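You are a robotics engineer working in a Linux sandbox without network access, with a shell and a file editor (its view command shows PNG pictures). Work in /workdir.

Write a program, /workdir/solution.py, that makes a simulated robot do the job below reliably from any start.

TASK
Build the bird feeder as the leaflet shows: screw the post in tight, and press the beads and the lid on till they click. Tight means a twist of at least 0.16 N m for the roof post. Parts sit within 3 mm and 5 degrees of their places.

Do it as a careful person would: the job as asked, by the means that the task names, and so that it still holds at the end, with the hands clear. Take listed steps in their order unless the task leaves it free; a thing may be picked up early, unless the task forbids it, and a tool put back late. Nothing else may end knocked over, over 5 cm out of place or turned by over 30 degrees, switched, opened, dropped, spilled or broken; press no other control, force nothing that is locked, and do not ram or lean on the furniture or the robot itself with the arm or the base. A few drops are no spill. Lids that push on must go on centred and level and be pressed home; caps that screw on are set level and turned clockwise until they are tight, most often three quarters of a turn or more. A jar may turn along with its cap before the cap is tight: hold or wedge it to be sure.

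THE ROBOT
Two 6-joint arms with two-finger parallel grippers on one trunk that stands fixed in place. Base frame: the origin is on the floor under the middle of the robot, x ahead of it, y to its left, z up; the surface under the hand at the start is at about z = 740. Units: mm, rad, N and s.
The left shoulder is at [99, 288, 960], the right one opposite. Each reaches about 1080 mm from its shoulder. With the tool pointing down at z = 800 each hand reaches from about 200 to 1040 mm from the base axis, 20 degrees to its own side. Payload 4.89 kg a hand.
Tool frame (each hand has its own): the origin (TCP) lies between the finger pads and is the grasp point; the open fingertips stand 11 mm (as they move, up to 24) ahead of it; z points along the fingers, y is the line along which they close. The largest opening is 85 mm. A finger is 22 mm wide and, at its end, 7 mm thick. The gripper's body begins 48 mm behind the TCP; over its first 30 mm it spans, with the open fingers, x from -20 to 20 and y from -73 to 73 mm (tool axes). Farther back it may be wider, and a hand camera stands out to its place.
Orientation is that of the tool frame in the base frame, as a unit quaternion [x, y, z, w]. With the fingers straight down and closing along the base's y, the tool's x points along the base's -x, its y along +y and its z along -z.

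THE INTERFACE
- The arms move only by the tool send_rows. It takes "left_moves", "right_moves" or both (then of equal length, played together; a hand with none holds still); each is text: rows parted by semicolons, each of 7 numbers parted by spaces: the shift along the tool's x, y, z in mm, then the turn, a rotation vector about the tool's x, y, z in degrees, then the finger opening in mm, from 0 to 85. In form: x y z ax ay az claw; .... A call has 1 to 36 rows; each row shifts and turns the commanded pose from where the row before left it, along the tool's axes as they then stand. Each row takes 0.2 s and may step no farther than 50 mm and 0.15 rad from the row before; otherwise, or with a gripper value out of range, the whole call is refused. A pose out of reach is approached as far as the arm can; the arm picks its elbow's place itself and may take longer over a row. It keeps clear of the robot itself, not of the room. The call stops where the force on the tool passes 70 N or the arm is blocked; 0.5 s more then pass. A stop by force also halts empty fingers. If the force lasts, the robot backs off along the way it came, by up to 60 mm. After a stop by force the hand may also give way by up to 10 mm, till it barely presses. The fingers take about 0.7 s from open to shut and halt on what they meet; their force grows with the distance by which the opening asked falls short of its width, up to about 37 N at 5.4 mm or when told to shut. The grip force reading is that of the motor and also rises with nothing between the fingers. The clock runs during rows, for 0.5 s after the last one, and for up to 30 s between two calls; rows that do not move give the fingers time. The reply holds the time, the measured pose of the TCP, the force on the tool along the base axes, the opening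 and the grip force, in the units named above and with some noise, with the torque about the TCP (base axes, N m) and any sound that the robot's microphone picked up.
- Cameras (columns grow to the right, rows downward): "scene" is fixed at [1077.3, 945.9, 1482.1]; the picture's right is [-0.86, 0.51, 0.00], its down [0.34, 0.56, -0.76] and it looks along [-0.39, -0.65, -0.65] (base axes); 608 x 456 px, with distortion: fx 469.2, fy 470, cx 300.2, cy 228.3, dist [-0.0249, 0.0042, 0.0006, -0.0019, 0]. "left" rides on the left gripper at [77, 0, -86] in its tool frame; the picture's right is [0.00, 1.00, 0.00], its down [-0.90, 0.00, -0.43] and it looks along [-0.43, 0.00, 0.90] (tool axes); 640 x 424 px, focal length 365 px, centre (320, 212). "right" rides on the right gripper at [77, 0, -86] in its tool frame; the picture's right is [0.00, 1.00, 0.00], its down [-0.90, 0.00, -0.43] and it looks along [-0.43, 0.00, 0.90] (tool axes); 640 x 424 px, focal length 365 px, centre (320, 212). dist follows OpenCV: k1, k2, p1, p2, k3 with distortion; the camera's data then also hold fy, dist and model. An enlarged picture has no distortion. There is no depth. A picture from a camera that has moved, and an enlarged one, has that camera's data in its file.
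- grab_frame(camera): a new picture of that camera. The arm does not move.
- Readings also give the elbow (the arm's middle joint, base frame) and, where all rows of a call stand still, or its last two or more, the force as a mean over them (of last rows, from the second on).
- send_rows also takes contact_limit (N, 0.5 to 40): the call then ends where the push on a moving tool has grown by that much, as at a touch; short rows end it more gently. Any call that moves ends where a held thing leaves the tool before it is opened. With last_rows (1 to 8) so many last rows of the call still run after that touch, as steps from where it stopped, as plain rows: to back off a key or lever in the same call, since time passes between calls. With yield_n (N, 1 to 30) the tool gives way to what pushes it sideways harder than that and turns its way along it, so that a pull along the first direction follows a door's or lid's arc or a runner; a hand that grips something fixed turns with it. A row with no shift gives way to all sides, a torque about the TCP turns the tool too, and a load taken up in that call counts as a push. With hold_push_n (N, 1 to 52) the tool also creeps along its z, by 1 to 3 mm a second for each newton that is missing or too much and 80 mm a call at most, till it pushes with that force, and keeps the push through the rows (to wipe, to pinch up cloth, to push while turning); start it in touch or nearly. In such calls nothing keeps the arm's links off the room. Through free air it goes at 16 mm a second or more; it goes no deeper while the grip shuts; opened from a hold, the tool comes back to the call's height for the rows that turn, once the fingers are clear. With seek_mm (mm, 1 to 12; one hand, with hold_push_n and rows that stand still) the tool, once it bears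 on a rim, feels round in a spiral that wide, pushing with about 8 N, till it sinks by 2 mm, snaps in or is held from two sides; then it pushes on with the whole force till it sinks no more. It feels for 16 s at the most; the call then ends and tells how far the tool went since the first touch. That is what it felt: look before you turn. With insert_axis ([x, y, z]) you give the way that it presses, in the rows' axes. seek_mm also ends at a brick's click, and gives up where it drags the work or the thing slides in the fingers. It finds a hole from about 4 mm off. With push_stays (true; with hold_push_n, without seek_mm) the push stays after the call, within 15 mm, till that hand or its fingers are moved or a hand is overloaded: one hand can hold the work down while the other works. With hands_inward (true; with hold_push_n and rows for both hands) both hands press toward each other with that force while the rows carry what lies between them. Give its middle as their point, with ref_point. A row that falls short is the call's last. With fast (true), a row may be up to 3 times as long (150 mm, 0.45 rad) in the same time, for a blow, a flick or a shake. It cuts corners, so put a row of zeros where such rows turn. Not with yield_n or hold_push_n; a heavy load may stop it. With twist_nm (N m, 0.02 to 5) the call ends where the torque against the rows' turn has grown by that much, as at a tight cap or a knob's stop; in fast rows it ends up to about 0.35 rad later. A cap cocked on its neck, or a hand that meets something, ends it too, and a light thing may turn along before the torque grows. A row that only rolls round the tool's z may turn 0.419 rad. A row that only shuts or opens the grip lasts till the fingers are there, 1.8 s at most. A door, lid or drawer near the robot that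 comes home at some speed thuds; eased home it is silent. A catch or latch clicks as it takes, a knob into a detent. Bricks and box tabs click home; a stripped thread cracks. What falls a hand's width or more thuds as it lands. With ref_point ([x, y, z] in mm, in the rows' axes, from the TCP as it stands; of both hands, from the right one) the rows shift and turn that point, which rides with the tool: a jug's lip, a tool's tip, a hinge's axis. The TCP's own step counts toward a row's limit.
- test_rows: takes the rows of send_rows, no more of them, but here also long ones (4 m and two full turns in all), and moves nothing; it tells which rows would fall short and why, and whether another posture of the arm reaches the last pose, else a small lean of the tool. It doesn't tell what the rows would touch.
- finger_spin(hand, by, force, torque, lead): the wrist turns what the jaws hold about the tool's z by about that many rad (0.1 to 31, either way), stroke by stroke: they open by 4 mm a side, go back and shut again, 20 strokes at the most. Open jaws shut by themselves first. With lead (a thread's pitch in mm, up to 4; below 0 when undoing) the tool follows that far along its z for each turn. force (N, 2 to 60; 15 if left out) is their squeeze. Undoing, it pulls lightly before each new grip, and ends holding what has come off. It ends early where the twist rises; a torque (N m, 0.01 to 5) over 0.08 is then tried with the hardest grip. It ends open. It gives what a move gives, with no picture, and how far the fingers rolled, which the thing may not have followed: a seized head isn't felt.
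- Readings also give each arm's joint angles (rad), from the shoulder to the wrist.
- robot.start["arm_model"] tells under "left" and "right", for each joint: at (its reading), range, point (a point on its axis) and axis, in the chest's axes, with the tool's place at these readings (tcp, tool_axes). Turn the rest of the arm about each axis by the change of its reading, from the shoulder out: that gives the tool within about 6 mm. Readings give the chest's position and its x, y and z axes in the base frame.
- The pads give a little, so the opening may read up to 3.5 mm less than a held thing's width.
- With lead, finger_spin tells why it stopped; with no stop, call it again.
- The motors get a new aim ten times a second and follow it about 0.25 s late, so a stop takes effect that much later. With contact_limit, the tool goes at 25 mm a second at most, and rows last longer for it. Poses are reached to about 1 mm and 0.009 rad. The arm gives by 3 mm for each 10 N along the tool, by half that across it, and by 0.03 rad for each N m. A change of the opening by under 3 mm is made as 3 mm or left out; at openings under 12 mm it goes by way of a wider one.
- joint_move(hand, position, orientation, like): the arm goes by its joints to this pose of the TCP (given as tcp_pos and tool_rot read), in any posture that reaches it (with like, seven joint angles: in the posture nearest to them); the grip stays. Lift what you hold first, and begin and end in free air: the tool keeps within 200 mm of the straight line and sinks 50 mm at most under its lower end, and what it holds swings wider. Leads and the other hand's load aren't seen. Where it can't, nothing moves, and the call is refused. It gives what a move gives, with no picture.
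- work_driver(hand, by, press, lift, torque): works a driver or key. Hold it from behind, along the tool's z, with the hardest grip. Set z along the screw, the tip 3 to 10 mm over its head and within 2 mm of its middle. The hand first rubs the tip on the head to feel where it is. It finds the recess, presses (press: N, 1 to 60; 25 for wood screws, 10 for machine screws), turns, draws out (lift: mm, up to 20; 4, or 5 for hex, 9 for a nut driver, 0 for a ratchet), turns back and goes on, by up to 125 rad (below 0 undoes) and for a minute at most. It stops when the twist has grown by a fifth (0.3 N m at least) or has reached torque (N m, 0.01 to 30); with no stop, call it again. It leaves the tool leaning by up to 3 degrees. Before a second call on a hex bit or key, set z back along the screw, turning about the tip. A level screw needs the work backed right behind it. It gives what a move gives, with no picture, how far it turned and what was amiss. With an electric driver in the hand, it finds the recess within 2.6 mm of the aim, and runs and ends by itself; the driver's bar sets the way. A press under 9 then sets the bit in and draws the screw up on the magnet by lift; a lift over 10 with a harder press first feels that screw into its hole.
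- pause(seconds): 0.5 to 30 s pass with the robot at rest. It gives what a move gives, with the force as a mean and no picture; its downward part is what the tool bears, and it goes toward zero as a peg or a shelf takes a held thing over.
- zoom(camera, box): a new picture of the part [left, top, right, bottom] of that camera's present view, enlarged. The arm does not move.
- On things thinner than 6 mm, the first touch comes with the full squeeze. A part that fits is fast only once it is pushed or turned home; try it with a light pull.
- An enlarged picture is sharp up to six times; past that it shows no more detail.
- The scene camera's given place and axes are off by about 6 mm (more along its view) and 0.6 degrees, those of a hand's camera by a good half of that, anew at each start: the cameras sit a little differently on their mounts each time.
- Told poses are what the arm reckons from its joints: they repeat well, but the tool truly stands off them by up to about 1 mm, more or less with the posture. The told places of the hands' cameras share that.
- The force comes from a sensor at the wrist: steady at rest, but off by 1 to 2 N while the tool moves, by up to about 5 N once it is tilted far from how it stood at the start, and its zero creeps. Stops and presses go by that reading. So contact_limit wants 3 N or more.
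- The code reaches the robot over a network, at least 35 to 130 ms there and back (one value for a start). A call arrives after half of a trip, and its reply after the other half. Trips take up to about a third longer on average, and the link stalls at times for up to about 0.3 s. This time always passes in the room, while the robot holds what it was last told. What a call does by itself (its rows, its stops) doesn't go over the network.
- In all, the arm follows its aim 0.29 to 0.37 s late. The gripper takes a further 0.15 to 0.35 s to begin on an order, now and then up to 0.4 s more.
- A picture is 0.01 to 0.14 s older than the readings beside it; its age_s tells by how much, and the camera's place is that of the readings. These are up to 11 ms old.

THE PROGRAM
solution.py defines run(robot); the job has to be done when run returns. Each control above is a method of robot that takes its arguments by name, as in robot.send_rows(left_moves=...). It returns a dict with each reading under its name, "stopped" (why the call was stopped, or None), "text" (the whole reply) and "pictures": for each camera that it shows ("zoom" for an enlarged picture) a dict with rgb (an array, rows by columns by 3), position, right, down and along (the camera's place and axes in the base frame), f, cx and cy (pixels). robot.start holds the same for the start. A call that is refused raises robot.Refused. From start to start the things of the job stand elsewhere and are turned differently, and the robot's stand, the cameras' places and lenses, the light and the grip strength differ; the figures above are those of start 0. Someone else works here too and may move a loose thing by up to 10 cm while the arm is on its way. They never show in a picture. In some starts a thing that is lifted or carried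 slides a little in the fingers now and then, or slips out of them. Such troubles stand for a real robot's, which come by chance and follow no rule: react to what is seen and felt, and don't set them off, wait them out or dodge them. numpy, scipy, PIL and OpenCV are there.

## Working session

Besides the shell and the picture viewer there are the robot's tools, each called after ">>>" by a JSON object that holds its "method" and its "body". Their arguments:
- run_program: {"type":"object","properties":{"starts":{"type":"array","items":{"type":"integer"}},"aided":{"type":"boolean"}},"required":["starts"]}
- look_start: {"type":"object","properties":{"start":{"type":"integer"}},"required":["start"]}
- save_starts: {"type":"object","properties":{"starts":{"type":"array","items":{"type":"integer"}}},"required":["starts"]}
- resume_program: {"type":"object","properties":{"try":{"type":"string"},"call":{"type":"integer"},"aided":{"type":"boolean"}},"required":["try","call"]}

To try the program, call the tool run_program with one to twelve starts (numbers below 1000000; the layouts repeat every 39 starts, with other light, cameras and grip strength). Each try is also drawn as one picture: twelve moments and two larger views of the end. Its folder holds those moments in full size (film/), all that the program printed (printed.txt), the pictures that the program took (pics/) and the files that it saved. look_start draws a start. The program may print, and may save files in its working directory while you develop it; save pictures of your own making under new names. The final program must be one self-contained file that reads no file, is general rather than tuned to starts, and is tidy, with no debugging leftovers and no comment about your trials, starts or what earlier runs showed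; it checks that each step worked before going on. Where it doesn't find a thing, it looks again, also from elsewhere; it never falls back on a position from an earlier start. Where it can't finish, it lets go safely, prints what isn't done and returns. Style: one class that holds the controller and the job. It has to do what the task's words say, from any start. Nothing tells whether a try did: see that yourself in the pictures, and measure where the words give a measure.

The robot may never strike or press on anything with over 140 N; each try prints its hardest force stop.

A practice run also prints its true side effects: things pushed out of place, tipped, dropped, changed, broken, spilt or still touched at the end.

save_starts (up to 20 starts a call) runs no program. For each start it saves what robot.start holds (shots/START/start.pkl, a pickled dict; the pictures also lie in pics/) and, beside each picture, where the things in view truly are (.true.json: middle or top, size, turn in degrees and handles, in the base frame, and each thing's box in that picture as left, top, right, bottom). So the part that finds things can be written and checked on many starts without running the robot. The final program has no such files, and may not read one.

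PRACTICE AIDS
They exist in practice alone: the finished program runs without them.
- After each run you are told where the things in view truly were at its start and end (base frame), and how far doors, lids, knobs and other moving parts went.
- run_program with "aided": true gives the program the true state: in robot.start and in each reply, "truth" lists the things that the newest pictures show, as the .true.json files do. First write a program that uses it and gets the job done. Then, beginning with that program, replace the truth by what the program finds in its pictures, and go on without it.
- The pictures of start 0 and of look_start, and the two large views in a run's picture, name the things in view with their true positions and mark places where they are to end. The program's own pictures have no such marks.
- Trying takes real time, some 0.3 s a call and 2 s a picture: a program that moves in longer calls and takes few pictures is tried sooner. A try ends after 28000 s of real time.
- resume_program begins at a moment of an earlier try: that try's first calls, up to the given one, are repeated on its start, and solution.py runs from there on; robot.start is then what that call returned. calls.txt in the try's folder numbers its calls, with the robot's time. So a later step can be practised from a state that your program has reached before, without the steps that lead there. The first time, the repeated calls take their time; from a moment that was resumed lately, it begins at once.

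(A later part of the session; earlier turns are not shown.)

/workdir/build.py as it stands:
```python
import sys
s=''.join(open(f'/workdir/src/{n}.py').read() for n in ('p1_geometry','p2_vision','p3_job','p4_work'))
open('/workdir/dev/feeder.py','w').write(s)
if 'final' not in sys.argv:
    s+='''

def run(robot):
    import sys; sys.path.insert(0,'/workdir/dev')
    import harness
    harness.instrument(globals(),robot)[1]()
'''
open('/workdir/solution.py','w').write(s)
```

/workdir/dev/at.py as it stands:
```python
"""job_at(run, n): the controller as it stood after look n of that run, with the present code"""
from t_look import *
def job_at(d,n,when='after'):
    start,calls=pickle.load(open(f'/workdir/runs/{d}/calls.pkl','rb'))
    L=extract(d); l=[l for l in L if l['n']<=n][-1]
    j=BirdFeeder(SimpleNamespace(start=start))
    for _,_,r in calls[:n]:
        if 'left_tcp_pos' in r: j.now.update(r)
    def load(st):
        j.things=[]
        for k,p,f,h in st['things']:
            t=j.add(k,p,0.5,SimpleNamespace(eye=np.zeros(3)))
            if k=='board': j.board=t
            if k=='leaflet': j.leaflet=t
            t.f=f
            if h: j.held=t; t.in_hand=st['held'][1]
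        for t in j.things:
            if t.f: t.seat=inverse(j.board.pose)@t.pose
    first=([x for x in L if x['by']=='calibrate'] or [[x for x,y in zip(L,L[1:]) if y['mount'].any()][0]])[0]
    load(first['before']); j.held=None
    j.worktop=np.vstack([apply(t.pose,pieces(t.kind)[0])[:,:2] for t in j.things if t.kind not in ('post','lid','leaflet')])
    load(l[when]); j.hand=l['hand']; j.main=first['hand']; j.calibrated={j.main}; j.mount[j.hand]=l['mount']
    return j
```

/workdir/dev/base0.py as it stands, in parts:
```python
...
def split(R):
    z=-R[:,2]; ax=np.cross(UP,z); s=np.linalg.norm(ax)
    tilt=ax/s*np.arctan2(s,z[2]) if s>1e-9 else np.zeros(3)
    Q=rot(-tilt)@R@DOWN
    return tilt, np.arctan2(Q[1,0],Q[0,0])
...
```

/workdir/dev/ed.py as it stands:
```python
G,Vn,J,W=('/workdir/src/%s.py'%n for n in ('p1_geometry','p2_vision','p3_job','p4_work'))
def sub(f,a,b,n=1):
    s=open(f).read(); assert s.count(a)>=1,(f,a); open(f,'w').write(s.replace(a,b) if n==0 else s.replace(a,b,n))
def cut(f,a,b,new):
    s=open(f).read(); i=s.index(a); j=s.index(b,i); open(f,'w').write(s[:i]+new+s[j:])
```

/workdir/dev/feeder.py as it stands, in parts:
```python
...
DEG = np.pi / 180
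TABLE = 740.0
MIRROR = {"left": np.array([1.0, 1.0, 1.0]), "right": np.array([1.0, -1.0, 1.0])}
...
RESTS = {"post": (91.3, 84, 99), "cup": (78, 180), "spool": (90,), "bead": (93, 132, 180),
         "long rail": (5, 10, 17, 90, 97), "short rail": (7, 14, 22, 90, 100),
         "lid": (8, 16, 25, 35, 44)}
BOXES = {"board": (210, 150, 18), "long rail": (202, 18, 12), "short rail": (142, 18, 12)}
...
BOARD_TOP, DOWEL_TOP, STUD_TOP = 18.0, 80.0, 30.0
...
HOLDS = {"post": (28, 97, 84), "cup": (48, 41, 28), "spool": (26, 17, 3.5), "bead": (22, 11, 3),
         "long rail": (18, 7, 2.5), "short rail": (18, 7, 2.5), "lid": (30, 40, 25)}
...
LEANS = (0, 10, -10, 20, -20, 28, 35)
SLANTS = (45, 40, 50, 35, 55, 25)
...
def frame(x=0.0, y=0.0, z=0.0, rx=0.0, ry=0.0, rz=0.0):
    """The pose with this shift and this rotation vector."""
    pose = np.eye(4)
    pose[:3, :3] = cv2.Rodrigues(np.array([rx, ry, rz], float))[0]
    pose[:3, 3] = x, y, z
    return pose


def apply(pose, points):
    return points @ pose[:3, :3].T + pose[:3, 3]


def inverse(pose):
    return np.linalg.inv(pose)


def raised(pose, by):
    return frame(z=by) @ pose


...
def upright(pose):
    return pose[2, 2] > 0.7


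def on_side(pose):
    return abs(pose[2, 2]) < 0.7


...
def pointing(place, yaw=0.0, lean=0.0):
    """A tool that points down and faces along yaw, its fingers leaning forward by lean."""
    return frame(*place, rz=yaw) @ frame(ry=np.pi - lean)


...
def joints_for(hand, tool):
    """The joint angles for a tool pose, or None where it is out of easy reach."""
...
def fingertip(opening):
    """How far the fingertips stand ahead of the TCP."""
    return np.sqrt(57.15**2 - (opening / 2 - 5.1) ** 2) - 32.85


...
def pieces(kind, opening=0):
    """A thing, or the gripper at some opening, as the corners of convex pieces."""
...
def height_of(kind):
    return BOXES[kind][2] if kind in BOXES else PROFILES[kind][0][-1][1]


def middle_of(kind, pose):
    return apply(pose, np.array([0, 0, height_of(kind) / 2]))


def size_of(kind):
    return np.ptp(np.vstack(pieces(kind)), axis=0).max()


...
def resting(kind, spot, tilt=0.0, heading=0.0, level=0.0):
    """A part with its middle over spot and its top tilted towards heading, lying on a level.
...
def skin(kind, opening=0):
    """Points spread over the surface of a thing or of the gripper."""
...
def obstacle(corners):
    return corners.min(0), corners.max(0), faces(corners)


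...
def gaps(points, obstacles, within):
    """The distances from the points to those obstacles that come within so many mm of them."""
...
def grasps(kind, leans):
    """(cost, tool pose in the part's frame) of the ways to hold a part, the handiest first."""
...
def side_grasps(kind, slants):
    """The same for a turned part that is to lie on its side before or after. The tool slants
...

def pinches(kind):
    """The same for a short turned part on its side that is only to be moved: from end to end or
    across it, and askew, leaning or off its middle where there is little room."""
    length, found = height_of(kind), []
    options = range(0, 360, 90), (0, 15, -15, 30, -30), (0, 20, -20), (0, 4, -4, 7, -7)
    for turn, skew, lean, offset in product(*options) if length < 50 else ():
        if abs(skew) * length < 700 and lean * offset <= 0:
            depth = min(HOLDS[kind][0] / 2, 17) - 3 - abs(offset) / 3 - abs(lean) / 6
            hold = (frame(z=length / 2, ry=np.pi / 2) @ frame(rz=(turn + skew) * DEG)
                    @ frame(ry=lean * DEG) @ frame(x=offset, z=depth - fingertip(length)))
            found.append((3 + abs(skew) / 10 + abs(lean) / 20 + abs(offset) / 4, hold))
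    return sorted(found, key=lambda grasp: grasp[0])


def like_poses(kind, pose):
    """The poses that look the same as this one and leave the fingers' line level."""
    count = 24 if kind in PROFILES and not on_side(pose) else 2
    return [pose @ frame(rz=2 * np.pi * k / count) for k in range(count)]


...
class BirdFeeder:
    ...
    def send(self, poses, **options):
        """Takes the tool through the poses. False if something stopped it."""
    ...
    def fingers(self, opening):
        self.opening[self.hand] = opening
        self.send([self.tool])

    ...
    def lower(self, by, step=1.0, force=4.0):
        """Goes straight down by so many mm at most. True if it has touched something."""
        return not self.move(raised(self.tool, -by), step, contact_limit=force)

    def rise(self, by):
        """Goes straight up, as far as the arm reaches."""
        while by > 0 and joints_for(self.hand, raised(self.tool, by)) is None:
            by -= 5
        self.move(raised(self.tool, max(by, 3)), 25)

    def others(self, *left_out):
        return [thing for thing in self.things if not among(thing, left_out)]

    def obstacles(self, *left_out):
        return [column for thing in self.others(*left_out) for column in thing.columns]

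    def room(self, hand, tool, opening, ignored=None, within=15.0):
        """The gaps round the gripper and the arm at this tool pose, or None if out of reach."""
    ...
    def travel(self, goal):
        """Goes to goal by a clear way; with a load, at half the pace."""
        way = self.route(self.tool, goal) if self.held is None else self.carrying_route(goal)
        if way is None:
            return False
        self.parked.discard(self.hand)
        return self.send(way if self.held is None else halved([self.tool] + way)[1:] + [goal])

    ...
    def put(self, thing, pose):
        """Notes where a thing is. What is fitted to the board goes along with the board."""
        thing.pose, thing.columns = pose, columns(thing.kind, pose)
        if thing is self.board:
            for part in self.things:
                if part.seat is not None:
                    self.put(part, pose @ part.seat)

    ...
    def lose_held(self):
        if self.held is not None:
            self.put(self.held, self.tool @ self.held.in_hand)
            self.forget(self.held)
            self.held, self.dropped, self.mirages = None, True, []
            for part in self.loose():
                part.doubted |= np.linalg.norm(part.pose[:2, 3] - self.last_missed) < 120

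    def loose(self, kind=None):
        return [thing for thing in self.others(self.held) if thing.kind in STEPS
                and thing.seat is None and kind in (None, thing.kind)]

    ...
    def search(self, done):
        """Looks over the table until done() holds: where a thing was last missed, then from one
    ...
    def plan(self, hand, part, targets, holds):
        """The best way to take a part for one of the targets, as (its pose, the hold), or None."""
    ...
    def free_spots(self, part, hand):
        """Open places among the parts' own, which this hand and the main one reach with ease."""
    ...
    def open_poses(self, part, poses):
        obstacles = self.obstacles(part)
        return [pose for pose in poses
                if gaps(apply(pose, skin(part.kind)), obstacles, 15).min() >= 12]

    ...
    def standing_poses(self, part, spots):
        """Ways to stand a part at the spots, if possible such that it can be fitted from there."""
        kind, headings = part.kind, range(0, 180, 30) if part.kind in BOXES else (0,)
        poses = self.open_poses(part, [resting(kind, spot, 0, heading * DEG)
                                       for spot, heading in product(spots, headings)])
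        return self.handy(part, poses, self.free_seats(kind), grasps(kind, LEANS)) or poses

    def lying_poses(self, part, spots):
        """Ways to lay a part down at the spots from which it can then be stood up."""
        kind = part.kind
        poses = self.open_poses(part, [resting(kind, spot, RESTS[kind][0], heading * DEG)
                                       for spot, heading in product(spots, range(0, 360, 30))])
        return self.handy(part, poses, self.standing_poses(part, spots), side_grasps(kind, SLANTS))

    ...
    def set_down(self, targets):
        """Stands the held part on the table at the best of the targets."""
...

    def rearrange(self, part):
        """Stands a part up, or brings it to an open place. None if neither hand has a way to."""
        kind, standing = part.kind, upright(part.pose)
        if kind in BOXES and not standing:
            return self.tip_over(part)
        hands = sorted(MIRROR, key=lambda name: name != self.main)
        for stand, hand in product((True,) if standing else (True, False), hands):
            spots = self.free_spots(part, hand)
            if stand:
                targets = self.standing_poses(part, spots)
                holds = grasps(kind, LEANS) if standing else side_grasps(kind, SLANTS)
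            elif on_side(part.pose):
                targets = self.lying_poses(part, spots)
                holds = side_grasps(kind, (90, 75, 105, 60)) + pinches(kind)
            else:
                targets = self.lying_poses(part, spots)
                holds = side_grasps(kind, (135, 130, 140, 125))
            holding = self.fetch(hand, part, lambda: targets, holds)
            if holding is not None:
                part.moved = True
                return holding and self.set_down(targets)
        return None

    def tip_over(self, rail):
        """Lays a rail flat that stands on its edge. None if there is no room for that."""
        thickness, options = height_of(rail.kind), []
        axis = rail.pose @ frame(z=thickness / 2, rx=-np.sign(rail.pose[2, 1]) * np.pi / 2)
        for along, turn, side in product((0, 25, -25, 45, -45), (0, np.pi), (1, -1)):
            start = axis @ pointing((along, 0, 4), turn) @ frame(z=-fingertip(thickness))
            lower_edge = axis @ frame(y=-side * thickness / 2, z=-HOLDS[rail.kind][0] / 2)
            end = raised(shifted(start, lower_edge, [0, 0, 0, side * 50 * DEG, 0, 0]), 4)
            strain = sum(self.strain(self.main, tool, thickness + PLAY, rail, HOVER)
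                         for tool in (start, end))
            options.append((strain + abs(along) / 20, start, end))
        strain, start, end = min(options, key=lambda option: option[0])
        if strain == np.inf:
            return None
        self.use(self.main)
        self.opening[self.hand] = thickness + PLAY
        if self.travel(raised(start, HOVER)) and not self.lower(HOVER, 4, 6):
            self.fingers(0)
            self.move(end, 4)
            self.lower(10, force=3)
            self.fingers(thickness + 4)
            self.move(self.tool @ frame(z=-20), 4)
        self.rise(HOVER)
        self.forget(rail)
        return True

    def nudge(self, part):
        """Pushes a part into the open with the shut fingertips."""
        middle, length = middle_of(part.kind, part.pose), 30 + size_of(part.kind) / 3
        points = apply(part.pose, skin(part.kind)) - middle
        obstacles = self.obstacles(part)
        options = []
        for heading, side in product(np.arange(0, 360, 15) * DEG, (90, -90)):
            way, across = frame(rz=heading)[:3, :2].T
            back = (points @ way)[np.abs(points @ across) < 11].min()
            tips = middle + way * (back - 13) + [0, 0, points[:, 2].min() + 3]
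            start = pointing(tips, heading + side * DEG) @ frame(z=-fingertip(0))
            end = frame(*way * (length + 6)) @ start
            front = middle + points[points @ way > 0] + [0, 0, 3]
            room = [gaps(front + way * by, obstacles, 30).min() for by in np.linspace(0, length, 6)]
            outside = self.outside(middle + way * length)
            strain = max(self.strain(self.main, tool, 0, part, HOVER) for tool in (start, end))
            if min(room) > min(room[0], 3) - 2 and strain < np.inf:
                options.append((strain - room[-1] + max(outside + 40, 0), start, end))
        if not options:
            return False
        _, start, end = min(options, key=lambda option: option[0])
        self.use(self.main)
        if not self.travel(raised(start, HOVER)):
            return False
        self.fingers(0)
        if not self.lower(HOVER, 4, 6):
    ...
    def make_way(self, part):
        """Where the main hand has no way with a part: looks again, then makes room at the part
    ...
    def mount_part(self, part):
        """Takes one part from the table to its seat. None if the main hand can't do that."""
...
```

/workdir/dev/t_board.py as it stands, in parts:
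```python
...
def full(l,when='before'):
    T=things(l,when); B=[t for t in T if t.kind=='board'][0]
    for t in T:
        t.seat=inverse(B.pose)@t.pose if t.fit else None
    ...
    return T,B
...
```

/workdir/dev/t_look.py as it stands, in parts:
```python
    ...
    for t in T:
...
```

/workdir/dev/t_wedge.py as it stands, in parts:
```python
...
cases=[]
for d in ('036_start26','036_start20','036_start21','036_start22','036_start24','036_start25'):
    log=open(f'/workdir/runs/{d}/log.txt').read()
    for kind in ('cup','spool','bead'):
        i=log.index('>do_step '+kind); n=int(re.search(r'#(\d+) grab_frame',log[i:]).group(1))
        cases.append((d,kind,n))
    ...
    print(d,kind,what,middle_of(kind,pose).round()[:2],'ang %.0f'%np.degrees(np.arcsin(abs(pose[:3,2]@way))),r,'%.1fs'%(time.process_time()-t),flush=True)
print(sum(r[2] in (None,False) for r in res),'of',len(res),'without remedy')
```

```bash
cd /workdir; grep -v "lose_held\|>add\|>park\|>forget" runs/037_start26/log.txt | cut -c1-190 | sed -n 1,110p
```

```text
>do_step post
<do_step None #0 (0.0s)
>do_step cup
<do_step None #0 (0.0s)
>do_step spool
<do_step None #0 (0.0s)
>do_step long rail
<do_step None #0 (0.0s)
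>do_step short rail
<do_step None #0 (0.0s)
>do_step bead
 >search f
 <search True #0 (0.0s)
 >mount_part bead<721.3 -73.5 751.1 y-137.7 t90.2>
 <mount_part None #0 (0.0s)
 >make_way bead<721.3 -73.5 751.1 y-137.7 t90.2>
  >can_seat bead<721.3 -73.5 751.1 y-137.7 t90.2>
  <can_seat True #0 (0.1s)
  >rearrange bead<721.3 -73.5 751.1 y-137.7 t90.2>
   >fetch left bead<721.3 -73.5 751.1 y-137.7 t90.2> f [6]
    >plan left bead<721.3 -73.5 751.1 y-137.7 t90.2> [8] [6]
    <plan None #0 (0.0s)
   <fetch None #0 (0.0s)
   >fetch right bead<721.3 -73.5 751.1 y-137.7 t90.2> f [6]
    >plan right bead<721.3 -73.5 751.1 y-137.7 t90.2> [8] [6]
    <plan None #0 (0.0s)
   <fetch None #0 (0.0s)
   >fetch left bead<721.3 -73.5 751.1 y-137.7 t90.2> f [228]
    >plan left bead<721.3 -73.5 751.1 y-137.7 t90.2> [20] [228]
    <plan [<721.3 -73.5 751.1 y-137.7 t90.2>,<-18.3 -7.0 11.0 y-161.6 t90.0>] #0 (0.2s)
    #1 l t956 n16  p[707.6, -75.5, 825.7] F[-0.8, 0.7, 1.2] T0.0 o31.9 
    #2 grab_frame
    #3 l t961 n12 {'contact_limit': 6} p[708.8, -75.4, 768.6] F[-0.7, 0.7, 1.2] T0.01 o31.9 
    #4 l t962 n1  p[708.8, -75.4, 768.6] F[-0.6, 0.9, 1.1] T0.02 o21.7 
    #5 l t963 n3  p[709.0, -75.9, 808.7] F[-0.5, 0.4, 0.3] T-0.01 o21.7 
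   <fetch True #5 (0.8s)
   >set_down [20]
    #6 l t968 n17  p[643.0, -24.3, 809.5] F[-0.5, 0.8, 1.1] T-0.01 o21.7 
    >measure_hold
     #7 zoom
    <measure_hold True bead d[0.32, -0.76, 0.23] rot[-0.0, -0.0, 0.0] (0.2s)
    #8 grab_frame
    #9 l t970 n6  p[643.2, -24.0, 774.4] F[-0.5, 1.0, 1.0] T-0.01 o21.7 
    #10 l t973 n22 {'contact_limit': 3} p[642.9, -24.1, 768.1] F[-0.5, 0.9, 1.9] T0.0 o21.7 stopped in row 9 (left hand): the force on the tool changed by as much as was asked; the commanded
    #11 l t974 n1  p[642.9, -24.1, 768.1] F[-0.7, 0.7, 1.2] T-0.01 o31.9 
    #12 l t976 n5  p[643.0, -24.1, 842.8] F[-0.6, 0.5, 0.6] T-0.03 o31.9 
    #13 grab_frame
   <set_down True #13 (1.4s)
  <rearrange True #13 (6.1s)
 <make_way True #13 (6.3s)
 >search f
 <search True #13 (0.0s)
 >examine bead [648.71, -26.48, 751.14] bead<654.1 -16.9 751.7 y-119.5 t93.0>
  #14 l t980 n8  p[639.1, -20.2, 839.1] F[-0.8, 0.8, 1.3] T-0.01 o85.1 
  #15 zoom
  #16 l t985 n21  p[645.0, -36.7, 840.7] F[-0.5, 0.8, 0.6] T-0.05 o85.1 
  #17 zoom
  #18 l t993 n36  p[658.4, -20.4, 838.9] F[-1.6, 0.8, 0.7] T0.05 o85.1 
  #19 zoom
 <examine True #19 bead [649, -27, 751] t90 (7.8s)
 >mount_part bead<654.3 -17.4 751.1 y-120.2 t90.3>
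 <mount_part None #19 (0.0s)
 >make_way bead<654.3 -17.4 751.1 y-120.2 t90.3>
  >can_seat bead<654.3 -17.4 751.1 y-120.2 t90.3>
  <can_seat True #19 (0.0s)
  >rearrange bead<654.3 -17.4 751.1 y-120.2 t90.3>
   >fetch left bead<654.3 -17.4 751.1 y-120.2 t90.3> f [6]
    >plan left bead<654.3 -17.4 751.1 y-120.2 t90.3> [8] [6]
    <plan [<654.3 -17.4 751.1 y-120.2 t90.3>,<-14.1 0.0 27.8 y0.0 t140.0>] #19 (0.4s)
    #20 l t1007 n16  p[640.3, -41.8, 819.9] F[0.5, 0.7, 0.7] T-0.01 o32.5 
    #21 grab_frame
    #22 l t1012 n11 {'contact_limit': 6} p[640.0, -41.5, 764.8] F[0.4, 0.8, 0.9] T-0.02 o32.5 
    #23 l t1013 n1  p[640.0, -41.5, 764.8] F[0.3, 0.9, 1.4] T-0.02 o21.3 
    #24 l t1014 n3  p[640.6, -41.5, 804.6] F[0.5, 0.9, 0.3] T-0.03 o21.3 
   <fetch True #24 (1.3s)
   >set_down [8]
    #25 l t1023 n36  p[647.7, -23.9, 831.1] F[-0.3, 1.2, 0.9] T-0.1 o21.3 
    #26 l t1026 n15  p[637.1, -20.2, 808.3] F[-0.2, 1.7, 1.6] T-0.12 o21.3 
    >measure_hold
     #27 zoom
    <measure_hold True bead d[0.32, -0.59, 1.77] rot[-0.0, -0.0, 0.0] (0.2s)
    #28 grab_frame
    #29 l t1029 n6  p[636.2, -19.7, 775.5] F[-0.7, 1.8, 1.6] T-0.1 o21.3 
    #30 l t1031 n21 {'contact_limit': 3} p[636.4, -19.7, 769.3] F[-0.6, 1.7, 2.3] T-0.1 o21.3 stopped in row 10 (left hand): the force on the tool changed by as much as was asked; the comman
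    #31 l t1033 n1  p[636.4, -19.7, 769.3] F[-0.6, 2.0, 2.0] T-0.12 o32.5 
    #32 l t1034 n4  p[636.5, -19.9, 843.7] F[-0.6, 1.6, 1.2] T-0.11 o32.5 
    #33 grab_frame
   <set_down True #33 (0.9s)
  <rearrange True #33 (3.1s)
 <make_way True #33 (3.2s)
 >search f
 <search True #33 (0.0s)
 >examine bead [648.17, -27.33, 751.0] bead<648.2 -27.3 740.0 y-30.0 t0.0>
  #34 l t1038 n9  p[639.0, -20.1, 839.6] F[-0.2, 1.2, 1.3] T-0.03 o85.1 
  #35 zoom
  #36 l t1043 n21  p[644.7, -38.2, 839.6] F[-0.2, 0.8, 0.6] T-0.03 o85.1 
  #37 zoom
  #38 l t1051 n36  p[657.6, -21.4, 839.3] F[-1.2, 0.4, 1.2] T0.02 o85.1 
  #39 zoom
 <examine True #39 bead [648, -27, 751] t0 (7.3s)
 >mount_part bead<647.9 -27.3 740.0 y-30.0 t0.0>
  >fetch left bead<647.9 -27.3 740.0 y-30.0 t0.0> f [21]
   >plan left bead<647.9 -27.3 740.0 y-30.0 t0.0> [<817.2 204.6 810.0 y44.9 t0.0>] [21]
   <plan [<647.9 -27.3 740.0 y-30.0 t0.0>,<-0.0 0.0 27.0 y0.0 t180.0>] #39 (0.6s)
   #40 l t1065 n21  p[648.0, -27.1, 821.6] F[-0.9, 1.0, 1.3] T-0.01 o32.5 
   #41 grab_frame
   #42 l t1069 n11 {'contact_limit': 6} p[648.1, -27.2, 767.6] F[-0.9, 0.8, 1.2] T0.01 o32.5 
   #43 l t1070 n1  p[648.1, -27.2, 767.6] F[-0.7, 1.0, 1.3] T0.01 o21.3 
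   #44 l t1072 n3  p[648.0, -27.2, 807.5] F[-0.8, 1.2, 0.5] T-0.02 o21.3 
  <fetch True #44 (1.2s)
```

```bash
cd /workdir/dev; cat > t_wedge2.py <<'E'
"""any fallen part near things or on the board: is there any remedy?"""
from at import *
import time, re, copy
rng=np.random.default_rng(int(sys.argv[1])); N=int(sys.argv[2])
only=sys.argv[3:] 
runs=('036_start26','036_start20','036_start21','036_start22','036_start24','036_start25','036_start39','036_start43')
TILTS={'post':(91.3,),'cup':(0,78,180),'spool':(0,0,90),'bead':(0,132,180,93),'long rail':(0,0,90),'short rail':(0,0,90),'lid':(0,)}
class Found(Exception): pass
res=[]; cache={}
for it in range(N):
    d=runs[rng.integers(len(runs))]; kind=rng.choice(['post','cup','spool','spool','bead','bead','long rail','short rail','lid'])
    what=rng.choice(['leaflet','board','board','on','on','part']); heading=rng.uniform(0,2*np.pi); tilt=rng.choice(TILTS[kind])
    u=rng.uniform(size=5); g=rng.choice([.6,.6,5])
    if only and str(it) not in only: continue
    log=open(f'/workdir/runs/{d}/log.txt').read()
    i=log.index('>do_step '+kind); n=int(re.search(r'#(\d+) grab_frame',log[i:]).group(1))
    if (d,n) not in cache: cache[d,n]=job_at(d,n)
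    j=copy.deepcopy(cache[d,n]); j.held=None
    part=j.loose(kind)[0]
    if what=='on':
        if kind not in('cup','spool','bead','post'): continue
        for _ in range(200):
            r2=np.random.default_rng([it,_])
            pose=resting(kind,apply(j.board.pose,np.array([r2.uniform(-100,100),r2.uniform(-70,70),0])),tilt,heading,18)
            solids=[obstacle(apply(t.pose,p)) for t in j.others(part) for p in pieces(t.kind)]
            if gaps(apply(raised(pose,1),skin(kind)),solids,5).min()>0: break
        else: continue
    else:
        c=[t for t in j.things if t.kind==what or (what=='part' and t in []) ] if what!='part' else [t for t in j.loose() if t is not part]
        if not c: continue
        other=c[int(u[0]*len(c))]
        if what=='leaflet':
            a=apply(other.pose,np.array([-150,u[1]*400-200,0])); way=other.pose[:3,0]
        else:
            ang=u[1]*2*np.pi; way=-np.array([np.cos(ang),np.sin(ang),0]); a=middle_of(other.kind,other.pose)-way*260
        if u[2]<.5: heading=np.arctan2(way[1],way[0])+np.pi/2*np.sign(u[3]-.5)+(u[4]-.5)*.4
        for s in np.arange(0,260,.5):
            pose=resting(kind,a+way*s,tilt,heading)
            if gaps(apply(pose,skin(kind)),other.columns,9).min()<g: break
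        if gaps(apply(pose,skin(kind)),j.obstacles(part,other),5).min()<0: continue
    j.put(part,pose); part.failures=1
    def fetch(hand,p,targets,holds):
        c=j.plan(hand,p,targets(),holds)
        if c is not None: raise Found(('own' if p is part else 'other')+':%d'%len(holds))
    j.fetch=fetch
    def use(h): raise Found(sys._getframe(1).f_code.co_name)
    j.use=use
    t=time.process_time()
    try:
        j.mount_part(part); r=j.make_way(part)
    except Found as e: r=str(e)
    res.append((kind,what,r))
    print(it,d[4:],kind,'t%d'%tilt,what,'g%d'%g,middle_of(kind,pose).round()[:2],'onboard',apply(inverse(j.board.pose),middle_of(kind,pose)).round()[:2],r,'%.1fs'%(time.process_time()-t),flush=True)
print(sum(r[2] in (None,False) for r in res),'of',len(res),'without remedy')
E
(timeout 560 python3 t_wedge2.py 1 110 > ../tmp/w1.txt 2>&1 &  timeout 560 python3 t_wedge2.py 2 110 > ../tmp/w2.txt 2>&1; wait); cat ../tmp/w1.txt ../tmp/w2.txt | grep -c own:;  cat ../tmp/w1.txt ../tmp/w2.txt | grep -v own:
```

```text
41
0 start22 bead t93 on g0 [665. 273.] onboard [ 27. -32.] False 10.7s
5 start20 bead t132 on g0 [626. 339.] onboard [61. 43.] False 12.2s
7 start21 bead t132 on g5 [674. 184.] onboard [25. 56.] False 12.6s
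9 start22 long rail t90 board g5 [553. 172.] onboard [-122.  -54.] tip_over 0.2s
18 start22 long rail t90 board g0 [675. 408.] onboard [110.  74.] tip_over 0.1s
20 start20 post t91 part g0 [855. 681.] onboard [ 191. -351.] other:21 6.8s
Traceback (most recent call last):
  File "/workdir/dev/t_wedge2.py", line 16, in <module>
    i=log.index('>do_step '+kind); n=int(re.search(r'#(\d+) grab_frame',log[i:]).group(1))
ValueError: substring not found
4 start24 bead t132 board g0 [791. 200.] onboard [ -4. -86.] False 11.6s
8 start22 bead t180 board g0 [625. 181.] onboard [-57. -86.] False 11.9s
10 start26 post t91 leaflet g0 [ 684. -107.] onboard [-233. -181.] False 5.0s
16 start43 bead t180 on g0 [746.  61.] onboard [-78.  19.] False 10.9s
21 start20 bead t180 on g0 [709. 399.] onboard [ 59. -60.] False 11.6s
28 start43 bead t132 board g5 [595. 203.] onboard [122.  74.] other:21 13.6s
39 start39 bead t0 on g0 [656. 165.] onboard [-41.  51.] False 6.3s
40 start20 post t91 board g5 [584. 384.] onboard [123.  46.] other:21 7.3s
43 start39 long rail t90 board g0 [636. -32.] onboard [-103. -137.] tip_over 0.1s
51 start39 bead t180 board g0 [600.  73.] onboard [-116.  -26.] False 10.6s
52 start39 short rail t90 part g0 [682. 344.] onboard [ 23. 220.] tip_over 0.0s
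55 start22 short rail t0 board g0 [575. 359.] onboard [-0. 89.] other:21 3.5s
56 start39 bead t180 leaflet g5 [747. -22.] onboard [   7. -151.] nudge 10.3s
57 start39 bead t132 board g0 [836.  66.] onboard [113. -84.] nudge 10.0s
58 start22 bead t180 on g5 [563. 308.] onboard [-38.  53.] False 10.3s
Traceback (most recent call last):
  File "/workdir/dev/t_wedge2.py", line 16, in <module>
    i=log.index('>do_step '+kind); n=int(re.search(r'#(\d+) grab_frame',log[i:]).group(1))
ValueError: substring not found
```

```bash
cd /workdir/dev; python3 - <<'E'
from ed import *
cut(Vn,'def pinches','def like_poses','''def pinches(kind, tilt):
    """The same for a small turned part that lies at this tilt and is only to be moved: from
    above, and askew, leaning or off its middle where there is little room."""
    length, found = height_of(kind), []
    middle = frame(z=length / 2, ry=-tilt * DEG)
    options = range(0, 360, 90), (0, 15, -15, 30, -30), (0, 20, -20), (0, 4, -4, 7, -7)
    for turn, skew, lean, offset in product(*options) if length < 50 else ():
        if abs(skew) * length < 700 and lean * offset <= 0 and (tilt % 180 or turn == skew == 0):
            depth = min(HOLDS[kind][0] / 2, 17) - 3 - abs(offset) / 3 - abs(lean) / 6
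            hold = (middle @ pointing((0, 0, 0), (turn + skew) * DEG, lean * DEG)
                    @ frame(x=offset, z=depth - fingertip(length)))
            found.append((3 + abs(skew) / 10 + abs(lean) / 20 + abs(offset) / 4, hold))
    return sorted(found, key=lambda grasp: grasp[0])


''')
cut(W,'    def rearrange','    def tip_over','''    def new_place(self, part, hand, aim):
        """The targets and the holds by which a part is to stand, to lie such that it can be
        stood up, or just to get into the open."""
        kind, spots = part.kind, self.free_spots(part, hand)
        tilt = min((0, *RESTS[kind]), key=lambda rest: abs(np.cos(rest * DEG) - part.pose[2, 2]))
        if aim == "stand":
            holds = grasps(kind, LEANS) if upright(part.pose) else side_grasps(kind, SLANTS)
            return self.standing_poses(part, spots), holds
        if aim == "lie":
            slants = (90, 75, 105, 60) if on_side(part.pose) else (135, 130, 140, 125)
            holds = side_grasps(kind, slants) + pinches(kind, tilt) * int(tilt == RESTS[kind][0])
            return self.lying_poses(part, spots), holds
        poses = [resting(kind, spot, tilt, heading * DEG)
                 for spot, heading in product(spots[:4], range(0, 360, 90))]
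        return self.open_poses(part, poses), pinches(kind, tilt)

    def rearrange(self, part):
        """Stands a part up, or brings it to an open place. None if neither hand has a way to."""
        standing = upright(part.pose)
        if part.kind in BOXES and not standing:
            return self.tip_over(part)
        aims = ("stand", "free") if standing else ("stand", "lie", "free")
        for aim, hand in product(aims, sorted(MIRROR, key=lambda name: name != self.main)):
            targets, holds = self.new_place(part, hand, aim)
            holding = self.fetch(hand, part, lambda: targets, holds)
            if holding is not None:
                part.moved = True
                return holding and self.set_down(targets)
        return None

''')
E
cd ..; python3 build.py; cd dev; python3 - <<'E'
from feeder import *
for k,t in (('bead',93),('bead',180),('bead',0),('bead',132),('spool',90),('cup',78),('cup',180),('short rail',0),('lid',0)):
    P=pinches(k,t); p=resting(k,np.array([0,0.]),t)
    z=[apply(p@h,skin('gripper',HOLDS[k][0]))[:,2].min()-TABLE for c,h in P]
    print(k,t,len(P),np.round([min(z),max(z)],1) if P else '', middle_of(k,p)[2]-TABLE, [(p@h)[:3,2].round(2).tolist() for c,h in P[:1]])
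# sign check: lean and offset move the gripper the same way
h=pointing((0,0,0),0,20*DEG); print(h[:3,:3].round(2), apply(h,np.array([0,0,-100.])), apply(h,np.array([-4,0,0.])))
E
```

```text
bead 93 220 [3.  7.6] 11.141932751029117 [[0.0, 0.0, -1.0]]
bead 180 11 [2.9 7.4] 11.0 [[0.0, 0.0, -1.0]]
bead 0 11 [2.9 7.4] 11.0 [[0.0, 0.0, -1.0]]
bead 132 220 [3.9 8.5] 12.041348280167426 [[0.0, 0.0, -1.0]]
spool 90 132 [2.8 7.4] 13.0 [[0.0, 0.0, -1.0]]
cup 78 132 [ 7.4 12.2] 21.09861056505656 [[0.0, 0.0, -1.0]]
cup 180 11 [ 9.3 14.1] 23.0 [[0.0, 0.0, -1.0]]
short rail 0 11 [-0.1  4.4] 6.0 [[0.0, 0.0, -1.0]]
lid 0 11 [ 9.6 14.5] 24.0 [[0.0, 0.0, -1.0]]
[[-0.94  0.    0.34]
 [ 0.    1.    0.  ]
 [-0.34  0.   -0.94]] [-34.20201433   0.          93.96926208] [3.75877048 0.         1.36808057]
```

```bash
cd /workdir/dev; python3 - <<'E'
from ed import *
sub(Vn,"product(*options) if length < 50 else ():","product(*options) if size_of(kind) < 60 else ():")
sub(Vn,"lean * offset <= 0 and (tilt % 180 or turn == skew == 0):","lean * offset >= 0:")
cut(W,"        kind, spots = part.kind, self.free_spots(part, hand)","        poses = [resting(kind, spot, tilt","""        kind, spots = part.kind, self.free_spots(part, hand)
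        tilt = np.arccos(np.clip(part.pose[2, 2], -1, 1)) / DEG
        if aim == "stand":
            holds = grasps(kind, LEANS) if upright(part.pose) else side_grasps(kind, SLANTS)
            return self.standing_poses(part, spots), holds
        if aim == "lie":
            holds = (side_grasps(kind, (90, 75, 105, 60)) + pinches(kind, tilt)
                     if on_side(part.pose) else side_grasps(kind, (135, 130, 140, 125)))
            return self.lying_poses(part, spots), holds
""")
sub(W,'''aims = ("stand", "free") if standing''','''aims = ("stand",) if standing''')
sub('t_wedge2.py',"    i=log.index('>do_step '+kind)","    if '>do_step '+kind not in log: continue\n    i=log.index('>do_step '+kind)")
E
cd ..; python3 build.py; cd dev; (timeout 570 python3 t_wedge2.py 1 150 > ../tmp/w1.txt 2>&1 &  timeout 570 python3 t_wedge2.py 2 150 > ../tmp/w2.txt 2>&1; wait); cat ../tmp/w1.txt ../tmp/w2.txt | grep -c own:;  cat ../tmp/w1.txt ../tmp/w2.txt | grep -v "own:\|tip_over"
```

```text
64
0 start22 bead t93 on g0 [665. 273.] onboard [ 27. -32.] False 11.3s
5 start20 bead t132 on g0 [626. 339.] onboard [61. 43.] False 11.8s
20 start20 post t91 part g0 [855. 681.] onboard [ 191. -351.] other:21 6.2s
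26 start25 bead t0 on g5 [658. 246.] onboard [ -2. -37.] False 6.9s
31 start43 short rail t0 leaflet g5 [ 670. -113.] onboard [-183.  177.] nudge 1.1s
Traceback (most recent call last):
  File "/workdir/dev/t_wedge2.py", line 20, in <module>
    part=j.loose(kind)[0]
         ~~~~~~~~~~~~~^^^
IndexError: list index out of range
10 start26 post t91 leaflet g0 [ 684. -107.] onboard [-233. -181.] False 4.6s
16 start43 bead t180 on g0 [746.  61.] onboard [-78.  19.] False 21.1s
21 start20 bead t180 on g0 [709. 399.] onboard [ 59. -60.] False 18.0s
39 start39 bead t0 on g0 [656. 165.] onboard [-41.  51.] False 6.0s
40 start20 post t91 board g5 [584. 384.] onboard [123.  46.] other:21 7.4s
55 start22 short rail t0 board g0 [575. 359.] onboard [-0. 89.] other:21 3.4s
58 start22 bead t180 on g5 [563. 308.] onboard [-38.  53.] False 22.0s
69 start26 post t91 board g5 [842. 289.] onboard [159. -14.] False 5.6s
71 start25 post t91 board g0 [580. 148.] onboard [120. -23.] other:21 7.5s
Traceback (most recent call last):
  File "/workdir/dev/t_wedge2.py", line 20, in <module>
    part=j.loose(kind)[0]
         ~~~~~~~~~~~~~^^^
IndexError: list index out of range
```

```bash
cd /workdir/dev; sed -i 's/    part=j.loose(kind)\[0\]/    if not j.loose(kind): continue\n    part=j.loose(kind)[0]/' t_wedge2.py; cat >> t_wedge2.py <<'E'
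if only:
    import cv2
    img=np.full((700,900,3),255,np.uint8); c=middle_of(kind,part.pose)[:2]
    for t in j.things:
        for p in pieces(t.kind):
            q=((apply(t.pose,p)[:,:2]-c)*[1.5,-1.5]+[450,350]).astype(np.int32)
            cv2.polylines(img,[cv2.convexHull(q)],True,(0,0,255) if t is part else (0,0,0))
    cv2.imwrite('/workdir/tmp/plan.png',img)
E
python3 t_wedge2.py 2 70 69
```

```text
69 start26 post t91 board g5 [842. 289.] onboard [159. -14.] False 6.2s
1 of 1 without remedy
```

View /workdir/tmp/plan.png

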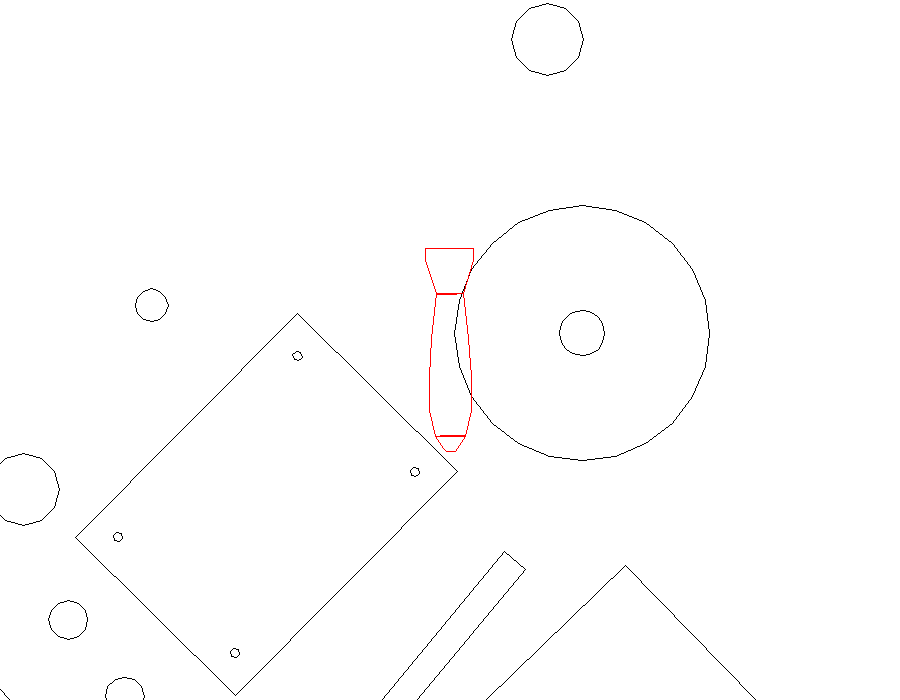

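```bash
cd /workdir/dev; python3 - <<'E'
from ed import *
cut(Vn,'def pinches','def like_poses','''def pinches(kind, tilt):
    """The same for a toppled part that lies at this tilt and is only to be moved: from above,
    and askew, leaning or off its middle where there is little room."""
    width, length, found = HOLDS[kind][0], height_of(kind), []
    middle = frame(z=length / 2, ry=-tilt * DEG)
    turns = range(0, 360, 90 if length < width + 5 else 180)
    skews = [skew for skew in (0, 15, -15, 30, -30) if abs(skew) * length < 700]
    for turn, skew, lean, offset in product(turns, skews, (0, 20, -20), (0, 4, -4, 7, -7)):
        if lean * offset >= 0:
            depth = min(width / 2 - 3, 14) * (1 - abs(offset) / 24 - abs(lean) / 50)
            hold = (middle @ pointing((0, 0, 0), (turn + skew) * DEG, lean * DEG)
                    @ frame(x=offset, z=depth - fingertip(width)))
            found.append((3 + abs(skew) / 10 + abs(lean) / 20 + abs(offset) / 4, hold))
    return sorted(found, key=lambda grasp: grasp[0])


''')
cut(W,'''        for heading, side in product(np.arange(0, 360, 15) * DEG, (90, -90)):''','''            start = pointing(tips, heading''','''        levels = [3] + [BOARD_TOP + 2] * int(np.ptp(points[:, 2]) > BOARD_TOP + 6)
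        for heading, side, level in product(np.arange(0, 360, 15) * DEG, (90, -90), levels):
            way, across = frame(rz=heading)[:3, :2].T
            back = (points @ way)[np.abs(points @ across) < 11].min()
            tips = middle + way * (back - 13) + [0, 0, points[:, 2].min() + level]
''')
sub(W,"options.append((strain - room[-1] + max(outside + 40, 0), start, end))","options.append((strain + level - room[-1] + max(outside + 40, 0), start, end))")
E
cd ..; python3 build.py; cd dev; (timeout 570 python3 t_wedge2.py 3 170 > ../tmp/w1.txt 2>&1 &  timeout 570 python3 t_wedge2.py 2 170 > ../tmp/w2.txt 2>&1; wait); cat ../tmp/w1.txt ../tmp/w2.txt | grep -c own:;  cat ../tmp/w1.txt ../tmp/w2.txt | grep -v "own:\|tip_over"
```

```text
175
0 start39 post t91 board g0 [814. 201.] onboard [126.  47.] nudge 6.6s
18 start20 bead t93 on g0 [684. 281.] onboard [-20.  30.] False 11.4s
29 start22 bead t132 on g0 [549. 236.] onboard [-90.   1.] False 12.0s
30 start21 long rail t0 board g0 [779.  85.] onboard [ 22. -88.] other:21 3.2s
33 start20 bead t0 on g5 [754. 237.] onboard [-98.   1.] False 5.5s
34 start22 short rail t90 leaflet g0 [746. 174.] onboard [  39. -160.] other:21 2.6s
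50 start43 short rail t0 board g0 [803. 171.] onboard [-14. -87.] other:21 3.3s
54 start24 bead t0 on g0 [805. 237.] onboard [ 32. -69.] False 5.5s
65 start26 bead t132 on g0 [652. 122.] onboard [-91.   3.] False 11.4s
68 start43 post t91 part g0 [1104.  329.] onboard [ -40. -426.] False 5.6s
88 start20 bead t0 on g5 [711. 350.] onboard [ 19. -32.] False 5.1s
98 start26 bead t0 on g0 [660. 175.] onboard [-47.  35.] False 5.7s
100 start26 post t91 leaflet g0 [ 653. -127.] onboard [-269. -173.] other:35 4.7s
102 start20 short rail t90 board g0 [803. 247.] onboard [-119.  -44.] False 0.2s
103 start43 bead t132 on g0 [775. 125.] onboard [-37. -39.] False 11.2s
104 start43 short rail t90 leaflet g0 [876. 141.] onboard [ -78. -133.] other:21 2.3s
106 start39 post t91 board g5 [670. 224.] onboard [ -9. 103.] other:21 7.0s
111 start22 bead t0 on g5 [552. 319.] onboard [-41.  69.] False 6.4s
116 start25 bead t0 on g0 [714. 202.] onboard [-12.  33.] False 6.9s
119 start21 bead t0 on g0 [734. 130.] onboard [ 26. -25.] False 7.0s
126 start39 bead t0 on g0 [716.  90.] onboard [  1. -36.] False 6.8s
127 start25 spool t90 on g0 [642. 223.] onboard [ 25. -31.] other:21 18.4s
135 start20 long rail t0 part g0 [508.  39.] onboard [-107.  317.] other:21 4.8s
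140 start22 bead t0 on g0 [576. 304.] onboard [-30.  43.] False 6.3s
10 start26 post t91 leaflet g0 [ 684. -107.] onboard [-233. -181.] nudge 5.0s
16 start43 bead t180 on g0 [746.  61.] onboard [-78.  19.] False 21.8s
21 start20 bead t180 on g0 [709. 399.] onboard [ 59. -60.] False 16.3s
39 start39 bead t0 on g0 [656. 165.] onboard [-41.  51.] False 5.7s
40 start20 post t91 board g5 [584. 384.] onboard [123.  46.] other:21 6.7s
55 start22 short rail t0 board g0 [575. 359.] onboard [-0. 89.] other:21 3.2s
58 start22 bead t180 on g5 [563. 308.] onboard [-38.  53.] False 20.8s
69 start26 post t91 board g5 [842. 289.] onboard [159. -14.] nudge 5.8s
71 start25 post t91 board g0 [580. 148.] onboard [120. -23.] other:21 7.6s
103 start43 bead t132 on g0 [775. 125.] onboard [-37. -39.] False 11.5s
118 start43 bead t132 on g0 [798. 132.] onboard [-44. -62.] False 12.2s
120 start20 short rail t0 board g0 [609. 274.] onboard [20. 94.] nudge 1.3s
129 start25 short rail t0 leaflet g0 [928. 208.] onboard [-170.  177.] False 1.1s
146 start43 post t91 leaflet g0 [765. -22.] onboard [-156.   48.] other:49 5.2s
151 start21 bead t93 on g5 [756. 140.] onboard [ 47. -34.] False 12.7s
```

```bash
cd /workdir/dev; cat dropstat.py | head -50; cat hook_drop.py; ls ../runs | wc -l
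```

```text
import sys,re,numpy as np,glob
R={}
for f in sorted(sum((glob.glob(f'/workdir/runs/{a}*/log.txt') for a in sys.argv[1:]),[])):
  L=[l for l in open(f) if 'DROPPED' in l or 'TRUTH' in l]+['']
  for i,l in enumerate(L):
    m=re.search(r'DROPPED (\w+) h (\d+) v (\d+) aim \[\s*(\S+)\s+(\S+?)\s*\]',l)
    if m and 'TRUTH' in L[i+1]:
        T=eval(L[i+1].split('TRUTH')[1]); a=np.array([float(m[4]),float(m[5])])
        if T:
            t=min(T,key=lambda t:np.linalg.norm(np.array(t['centre'][:2])-a)); s='%s %d/%d'%(m[1][0],np.linalg.norm(np.array(t['centre'][:2])-a),t['tilt'])
        else: s=m[1][0]+' gone@%s,%s'%(m[4],m[5])
        R.setdefault((int(m[3]),int(m[2])),[]).append(s)
for k in sorted(R): print(k,'  '.join(sorted(R[k])))
# practice only: opens the fingers somewhere in a carry, to exercise the recovery
import os
rng=np.random.default_rng(int(robot.start['left_tcp_pos'][0]*10)+int(os.environ.get('X',0))+SEED)
plan={'rows':None}; count={}
fetch0=D.fetch
def fetch(self,hand,part,targets,holds):
    plan['rows']=None
    if part.kind in PROB and count.get(part.kind,0)<len(STEPS[part.kind]) and rng.random()<PROB[part.kind]:
        plan['rows']=rng.choice([0.0,rng.random(),rng.random(),rng.random()])
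    return fetch0(self,hand,part,targets,holds)
D.fetch=fetch
def send(self,poses,**options):
    if self.held is None or plan['rows'] is None or options or len(poses)<4 or (plan['rows']>0 and len(poses)<6):
        return C.send(self,poses,**options)
    k=max(int(plan['rows']*len(poses))-2,1); plan['rows']=None; kind=self.held.kind
    count[kind]=count.get(kind,0)+1
    rows=[]; poses=poses[:k+4]
    for i,(a,b) in enumerate(zip([self.tool]+poses,poses)):
        st=inverse(a)@b; rows.append(' '.join('%.3f'%x for x in (*st[:3,3],*turn_of(st)/DEG,HOLDS[kind][0]+14 if i>=k else 0)))
    for i in range(0,len(rows),36): self.now.update(robot.send_rows(**{self.hand+'_moves':';'.join(rows[i:i+36])}))
    log('FORCED left the tool',kind,'at',poses[min(k+2,len(poses)-1)][:3,3].round())
    self.lose_held(); C.send(self,[self.tool]); return False
D.send=send
NAME={'spool':'spool','bead':'bead','cup':'cup','post':'post','lid':'lid','long rail':'rail','short rail':'rail'}
ex0=D.examine
def examine(self,kind,point,known=None):
    n=len(robot.calls); r=ex0(self,kind,point,known)
    for _,_,rep in robot.calls[n:][::-1]:
        if rep.get('truth'):
            tr=rep['truth']; tr=sum(tr.values(),[]) if isinstance(tr,dict) else tr
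            log('TRUTH',[(t['name'],t.get('centre'),t.get('tilt'),t.get('yaw')) for t in tr if NAME[kind] in t['name'] and np.linalg.norm(np.array(t.get('centre',t.get('top')))[:2]-point[:2])<90])
            break
    return r
D.examine=examine
120
```

```bash
cd /workdir/dev; cat > t_slips.py <<'E'
import glob,re,numpy as np,collections
rows=[]
for f in sorted(glob.glob('/workdir/runs/0[23][0-9]_*/log.txt')):
    L=open(f).read().split('\n'); kind=None; board=None
    if any('FORCED' in l or 'DROPPED' in l for l in L): continue
    for i,l in enumerate(L):
        m=re.search(r'>do_step (.*)',l)
        if m: kind=m[1]
        m=re.search(r'board<(\S+) (\S+) \S+ y(\S+)',l)
        if m: board=[float(x) for x in m.groups()]
        if 'left the tool' in l and board:
            p=np.array(eval(re.search(r' p(\[.*?\])',l)[1])); a=np.radians(board[2]); d=p[:2]-board[:2]
            q=np.array([d[0]*np.cos(a)+d[1]*np.sin(a),-d[0]*np.sin(a)+d[1]*np.cos(a)])
            over=abs(q[0])<120 and abs(q[1])<90
            rows.append((f.split('/')[-2],kind,q.round().tolist(),round(p[2]-740),'OVER' if over else '',re.search(r'n(\d+)',l)[1],re.search(r'row (\d+)',l)[1], 'built' if 'is built' in open(f.replace('log.txt','printed.txt')).read() else 'FAILED'))
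for r in rows: print(*r)
E
python3 t_slips.py; ls -d ../runs/0[23][0-9]_* | wc -l
```

```text
031_start14 spool [-364.0, 50.0] 67  3 3 built
031_start15 lid [41.0, -194.0] 92  36 12 built
031_start16 spool [-178.0, 131.0] 140  27 6 built
031_start18 cup [52.0, -367.0] 91  3 3 built
031_start18 spool [-174.0, 336.0] 67  3 3 built
031_start19 cup [113.0, 153.0] 91  3 3 built
031_start19 spool [-171.0, -43.0] 73  36 14 built
031_start8 lid [295.0, -186.0] 92  3 3 built
032_start15 spool [-20.0, 351.0] 68  36 8 built
032_start6 post [180.0, 49.0] 65  3 3 built
033_start46 spool [184.0, 165.0] 66  3 3 built
033_start46 bead [162.0, 13.0] 192  36 17 built
033_start55 lid [304.0, 74.0] 94  36 15 built
035_start131 lid [269.0, -79.0] 92  3 3 built
035_start131 lid [209.0, 174.0] 92  36 20 built
035_start90 spool [-58.0, 126.0] 67  33 9 built
035_start93 lid [43.0, -195.0] 91  36 12 built
036_start22 cup [330.0, 158.0] 92  3 3 built
036_start24 spool [-1.0, 201.0] 115  36 32 built
036_start25 cup [-85.0, -144.0] 92  3 3 built
036_start25 lid [-274.0, 109.0] 187  36 13 built
036_start26 bead [-163.0, -107.0] 68  36 24 FAILED
036_start39 lid [252.0, 143.0] 88  3 3 built
036_start45 bead [-43.0, -129.0] 68  36 12 built
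90
```

```bash
cd /workdir/dev; cat > hook_wedge.py <<'E'
# practice only: topples parts beside the board or the leaflet
import sys
rng=np.random.default_rng(int(robot.start['left_tcp_pos'][0]*10)+SEED)
count={}
so0=D.set_on
def set_on(self,part):
    kind=part.kind
    if count.get(kind,0)>=TIMES.get(kind,0) or getattr(part,'wedged',0): return so0(self,part)
    count[kind]=count.get(kind,0)+1
    other=self.board if rng.random()<.6 else self.leaflet
    for g in [1]*60+[4]*100+[9]*100:
        if other is self.leaflet:
            a=apply(other.pose,np.array([-100,rng.uniform(-200,200),0])); way=other.pose[:3,0]
        else:
            ang=rng.uniform(0,2*np.pi); way=-np.array([np.cos(ang),np.sin(ang),0]); a=other.pose[:3,3]-way*220
        heading=rng.uniform(0,2*np.pi)
        for s in np.arange(0,220,1.):
            pose=resting(kind,a+way*s,RESTS[kind][0],heading)
            if gaps(apply(pose,skin(kind)),other.columns,12).min()<g: break
        c=middle_of(kind,pose); 
        for lift in (6,14,22):
          for flip in (0,np.pi):
            p=raised(resting(kind,c,62,heading),lift)@frame(rz=flip); tool=p@inverse(part.in_hand)
            r=self.room(self.hand,tool,HOLDS[kind][0]+6)
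            if r is not None and r.min()>2 and gaps(apply(p,skin(kind)),self.obstacles(part),5).min()>0 and joints_for(self.hand,raised(tool,70)) is not None and self.travel(raised(tool,70)):
                if self.held is None: return None
                self.lower(70,4,6); self.fingers(HOLDS[kind][0]+6); self.send([self.tool]*4)
                log('FORCED left the tool',kind,'by',other.kind,c.round(),g,lift)
                self.lose_held(); self.rise(70); return None
        if self.held is None: return None
    return so0(self,part)
D.set_on=set_on
E
cat > hook.py <<'E'
SEED=1; TIMES={'post':1,'cup':1,'spool':2,'bead':3}; exec(open('/workdir/dev/hook_wedge.py').read())
E
cd ..; python3 build.py
```

```text
(no output)
```

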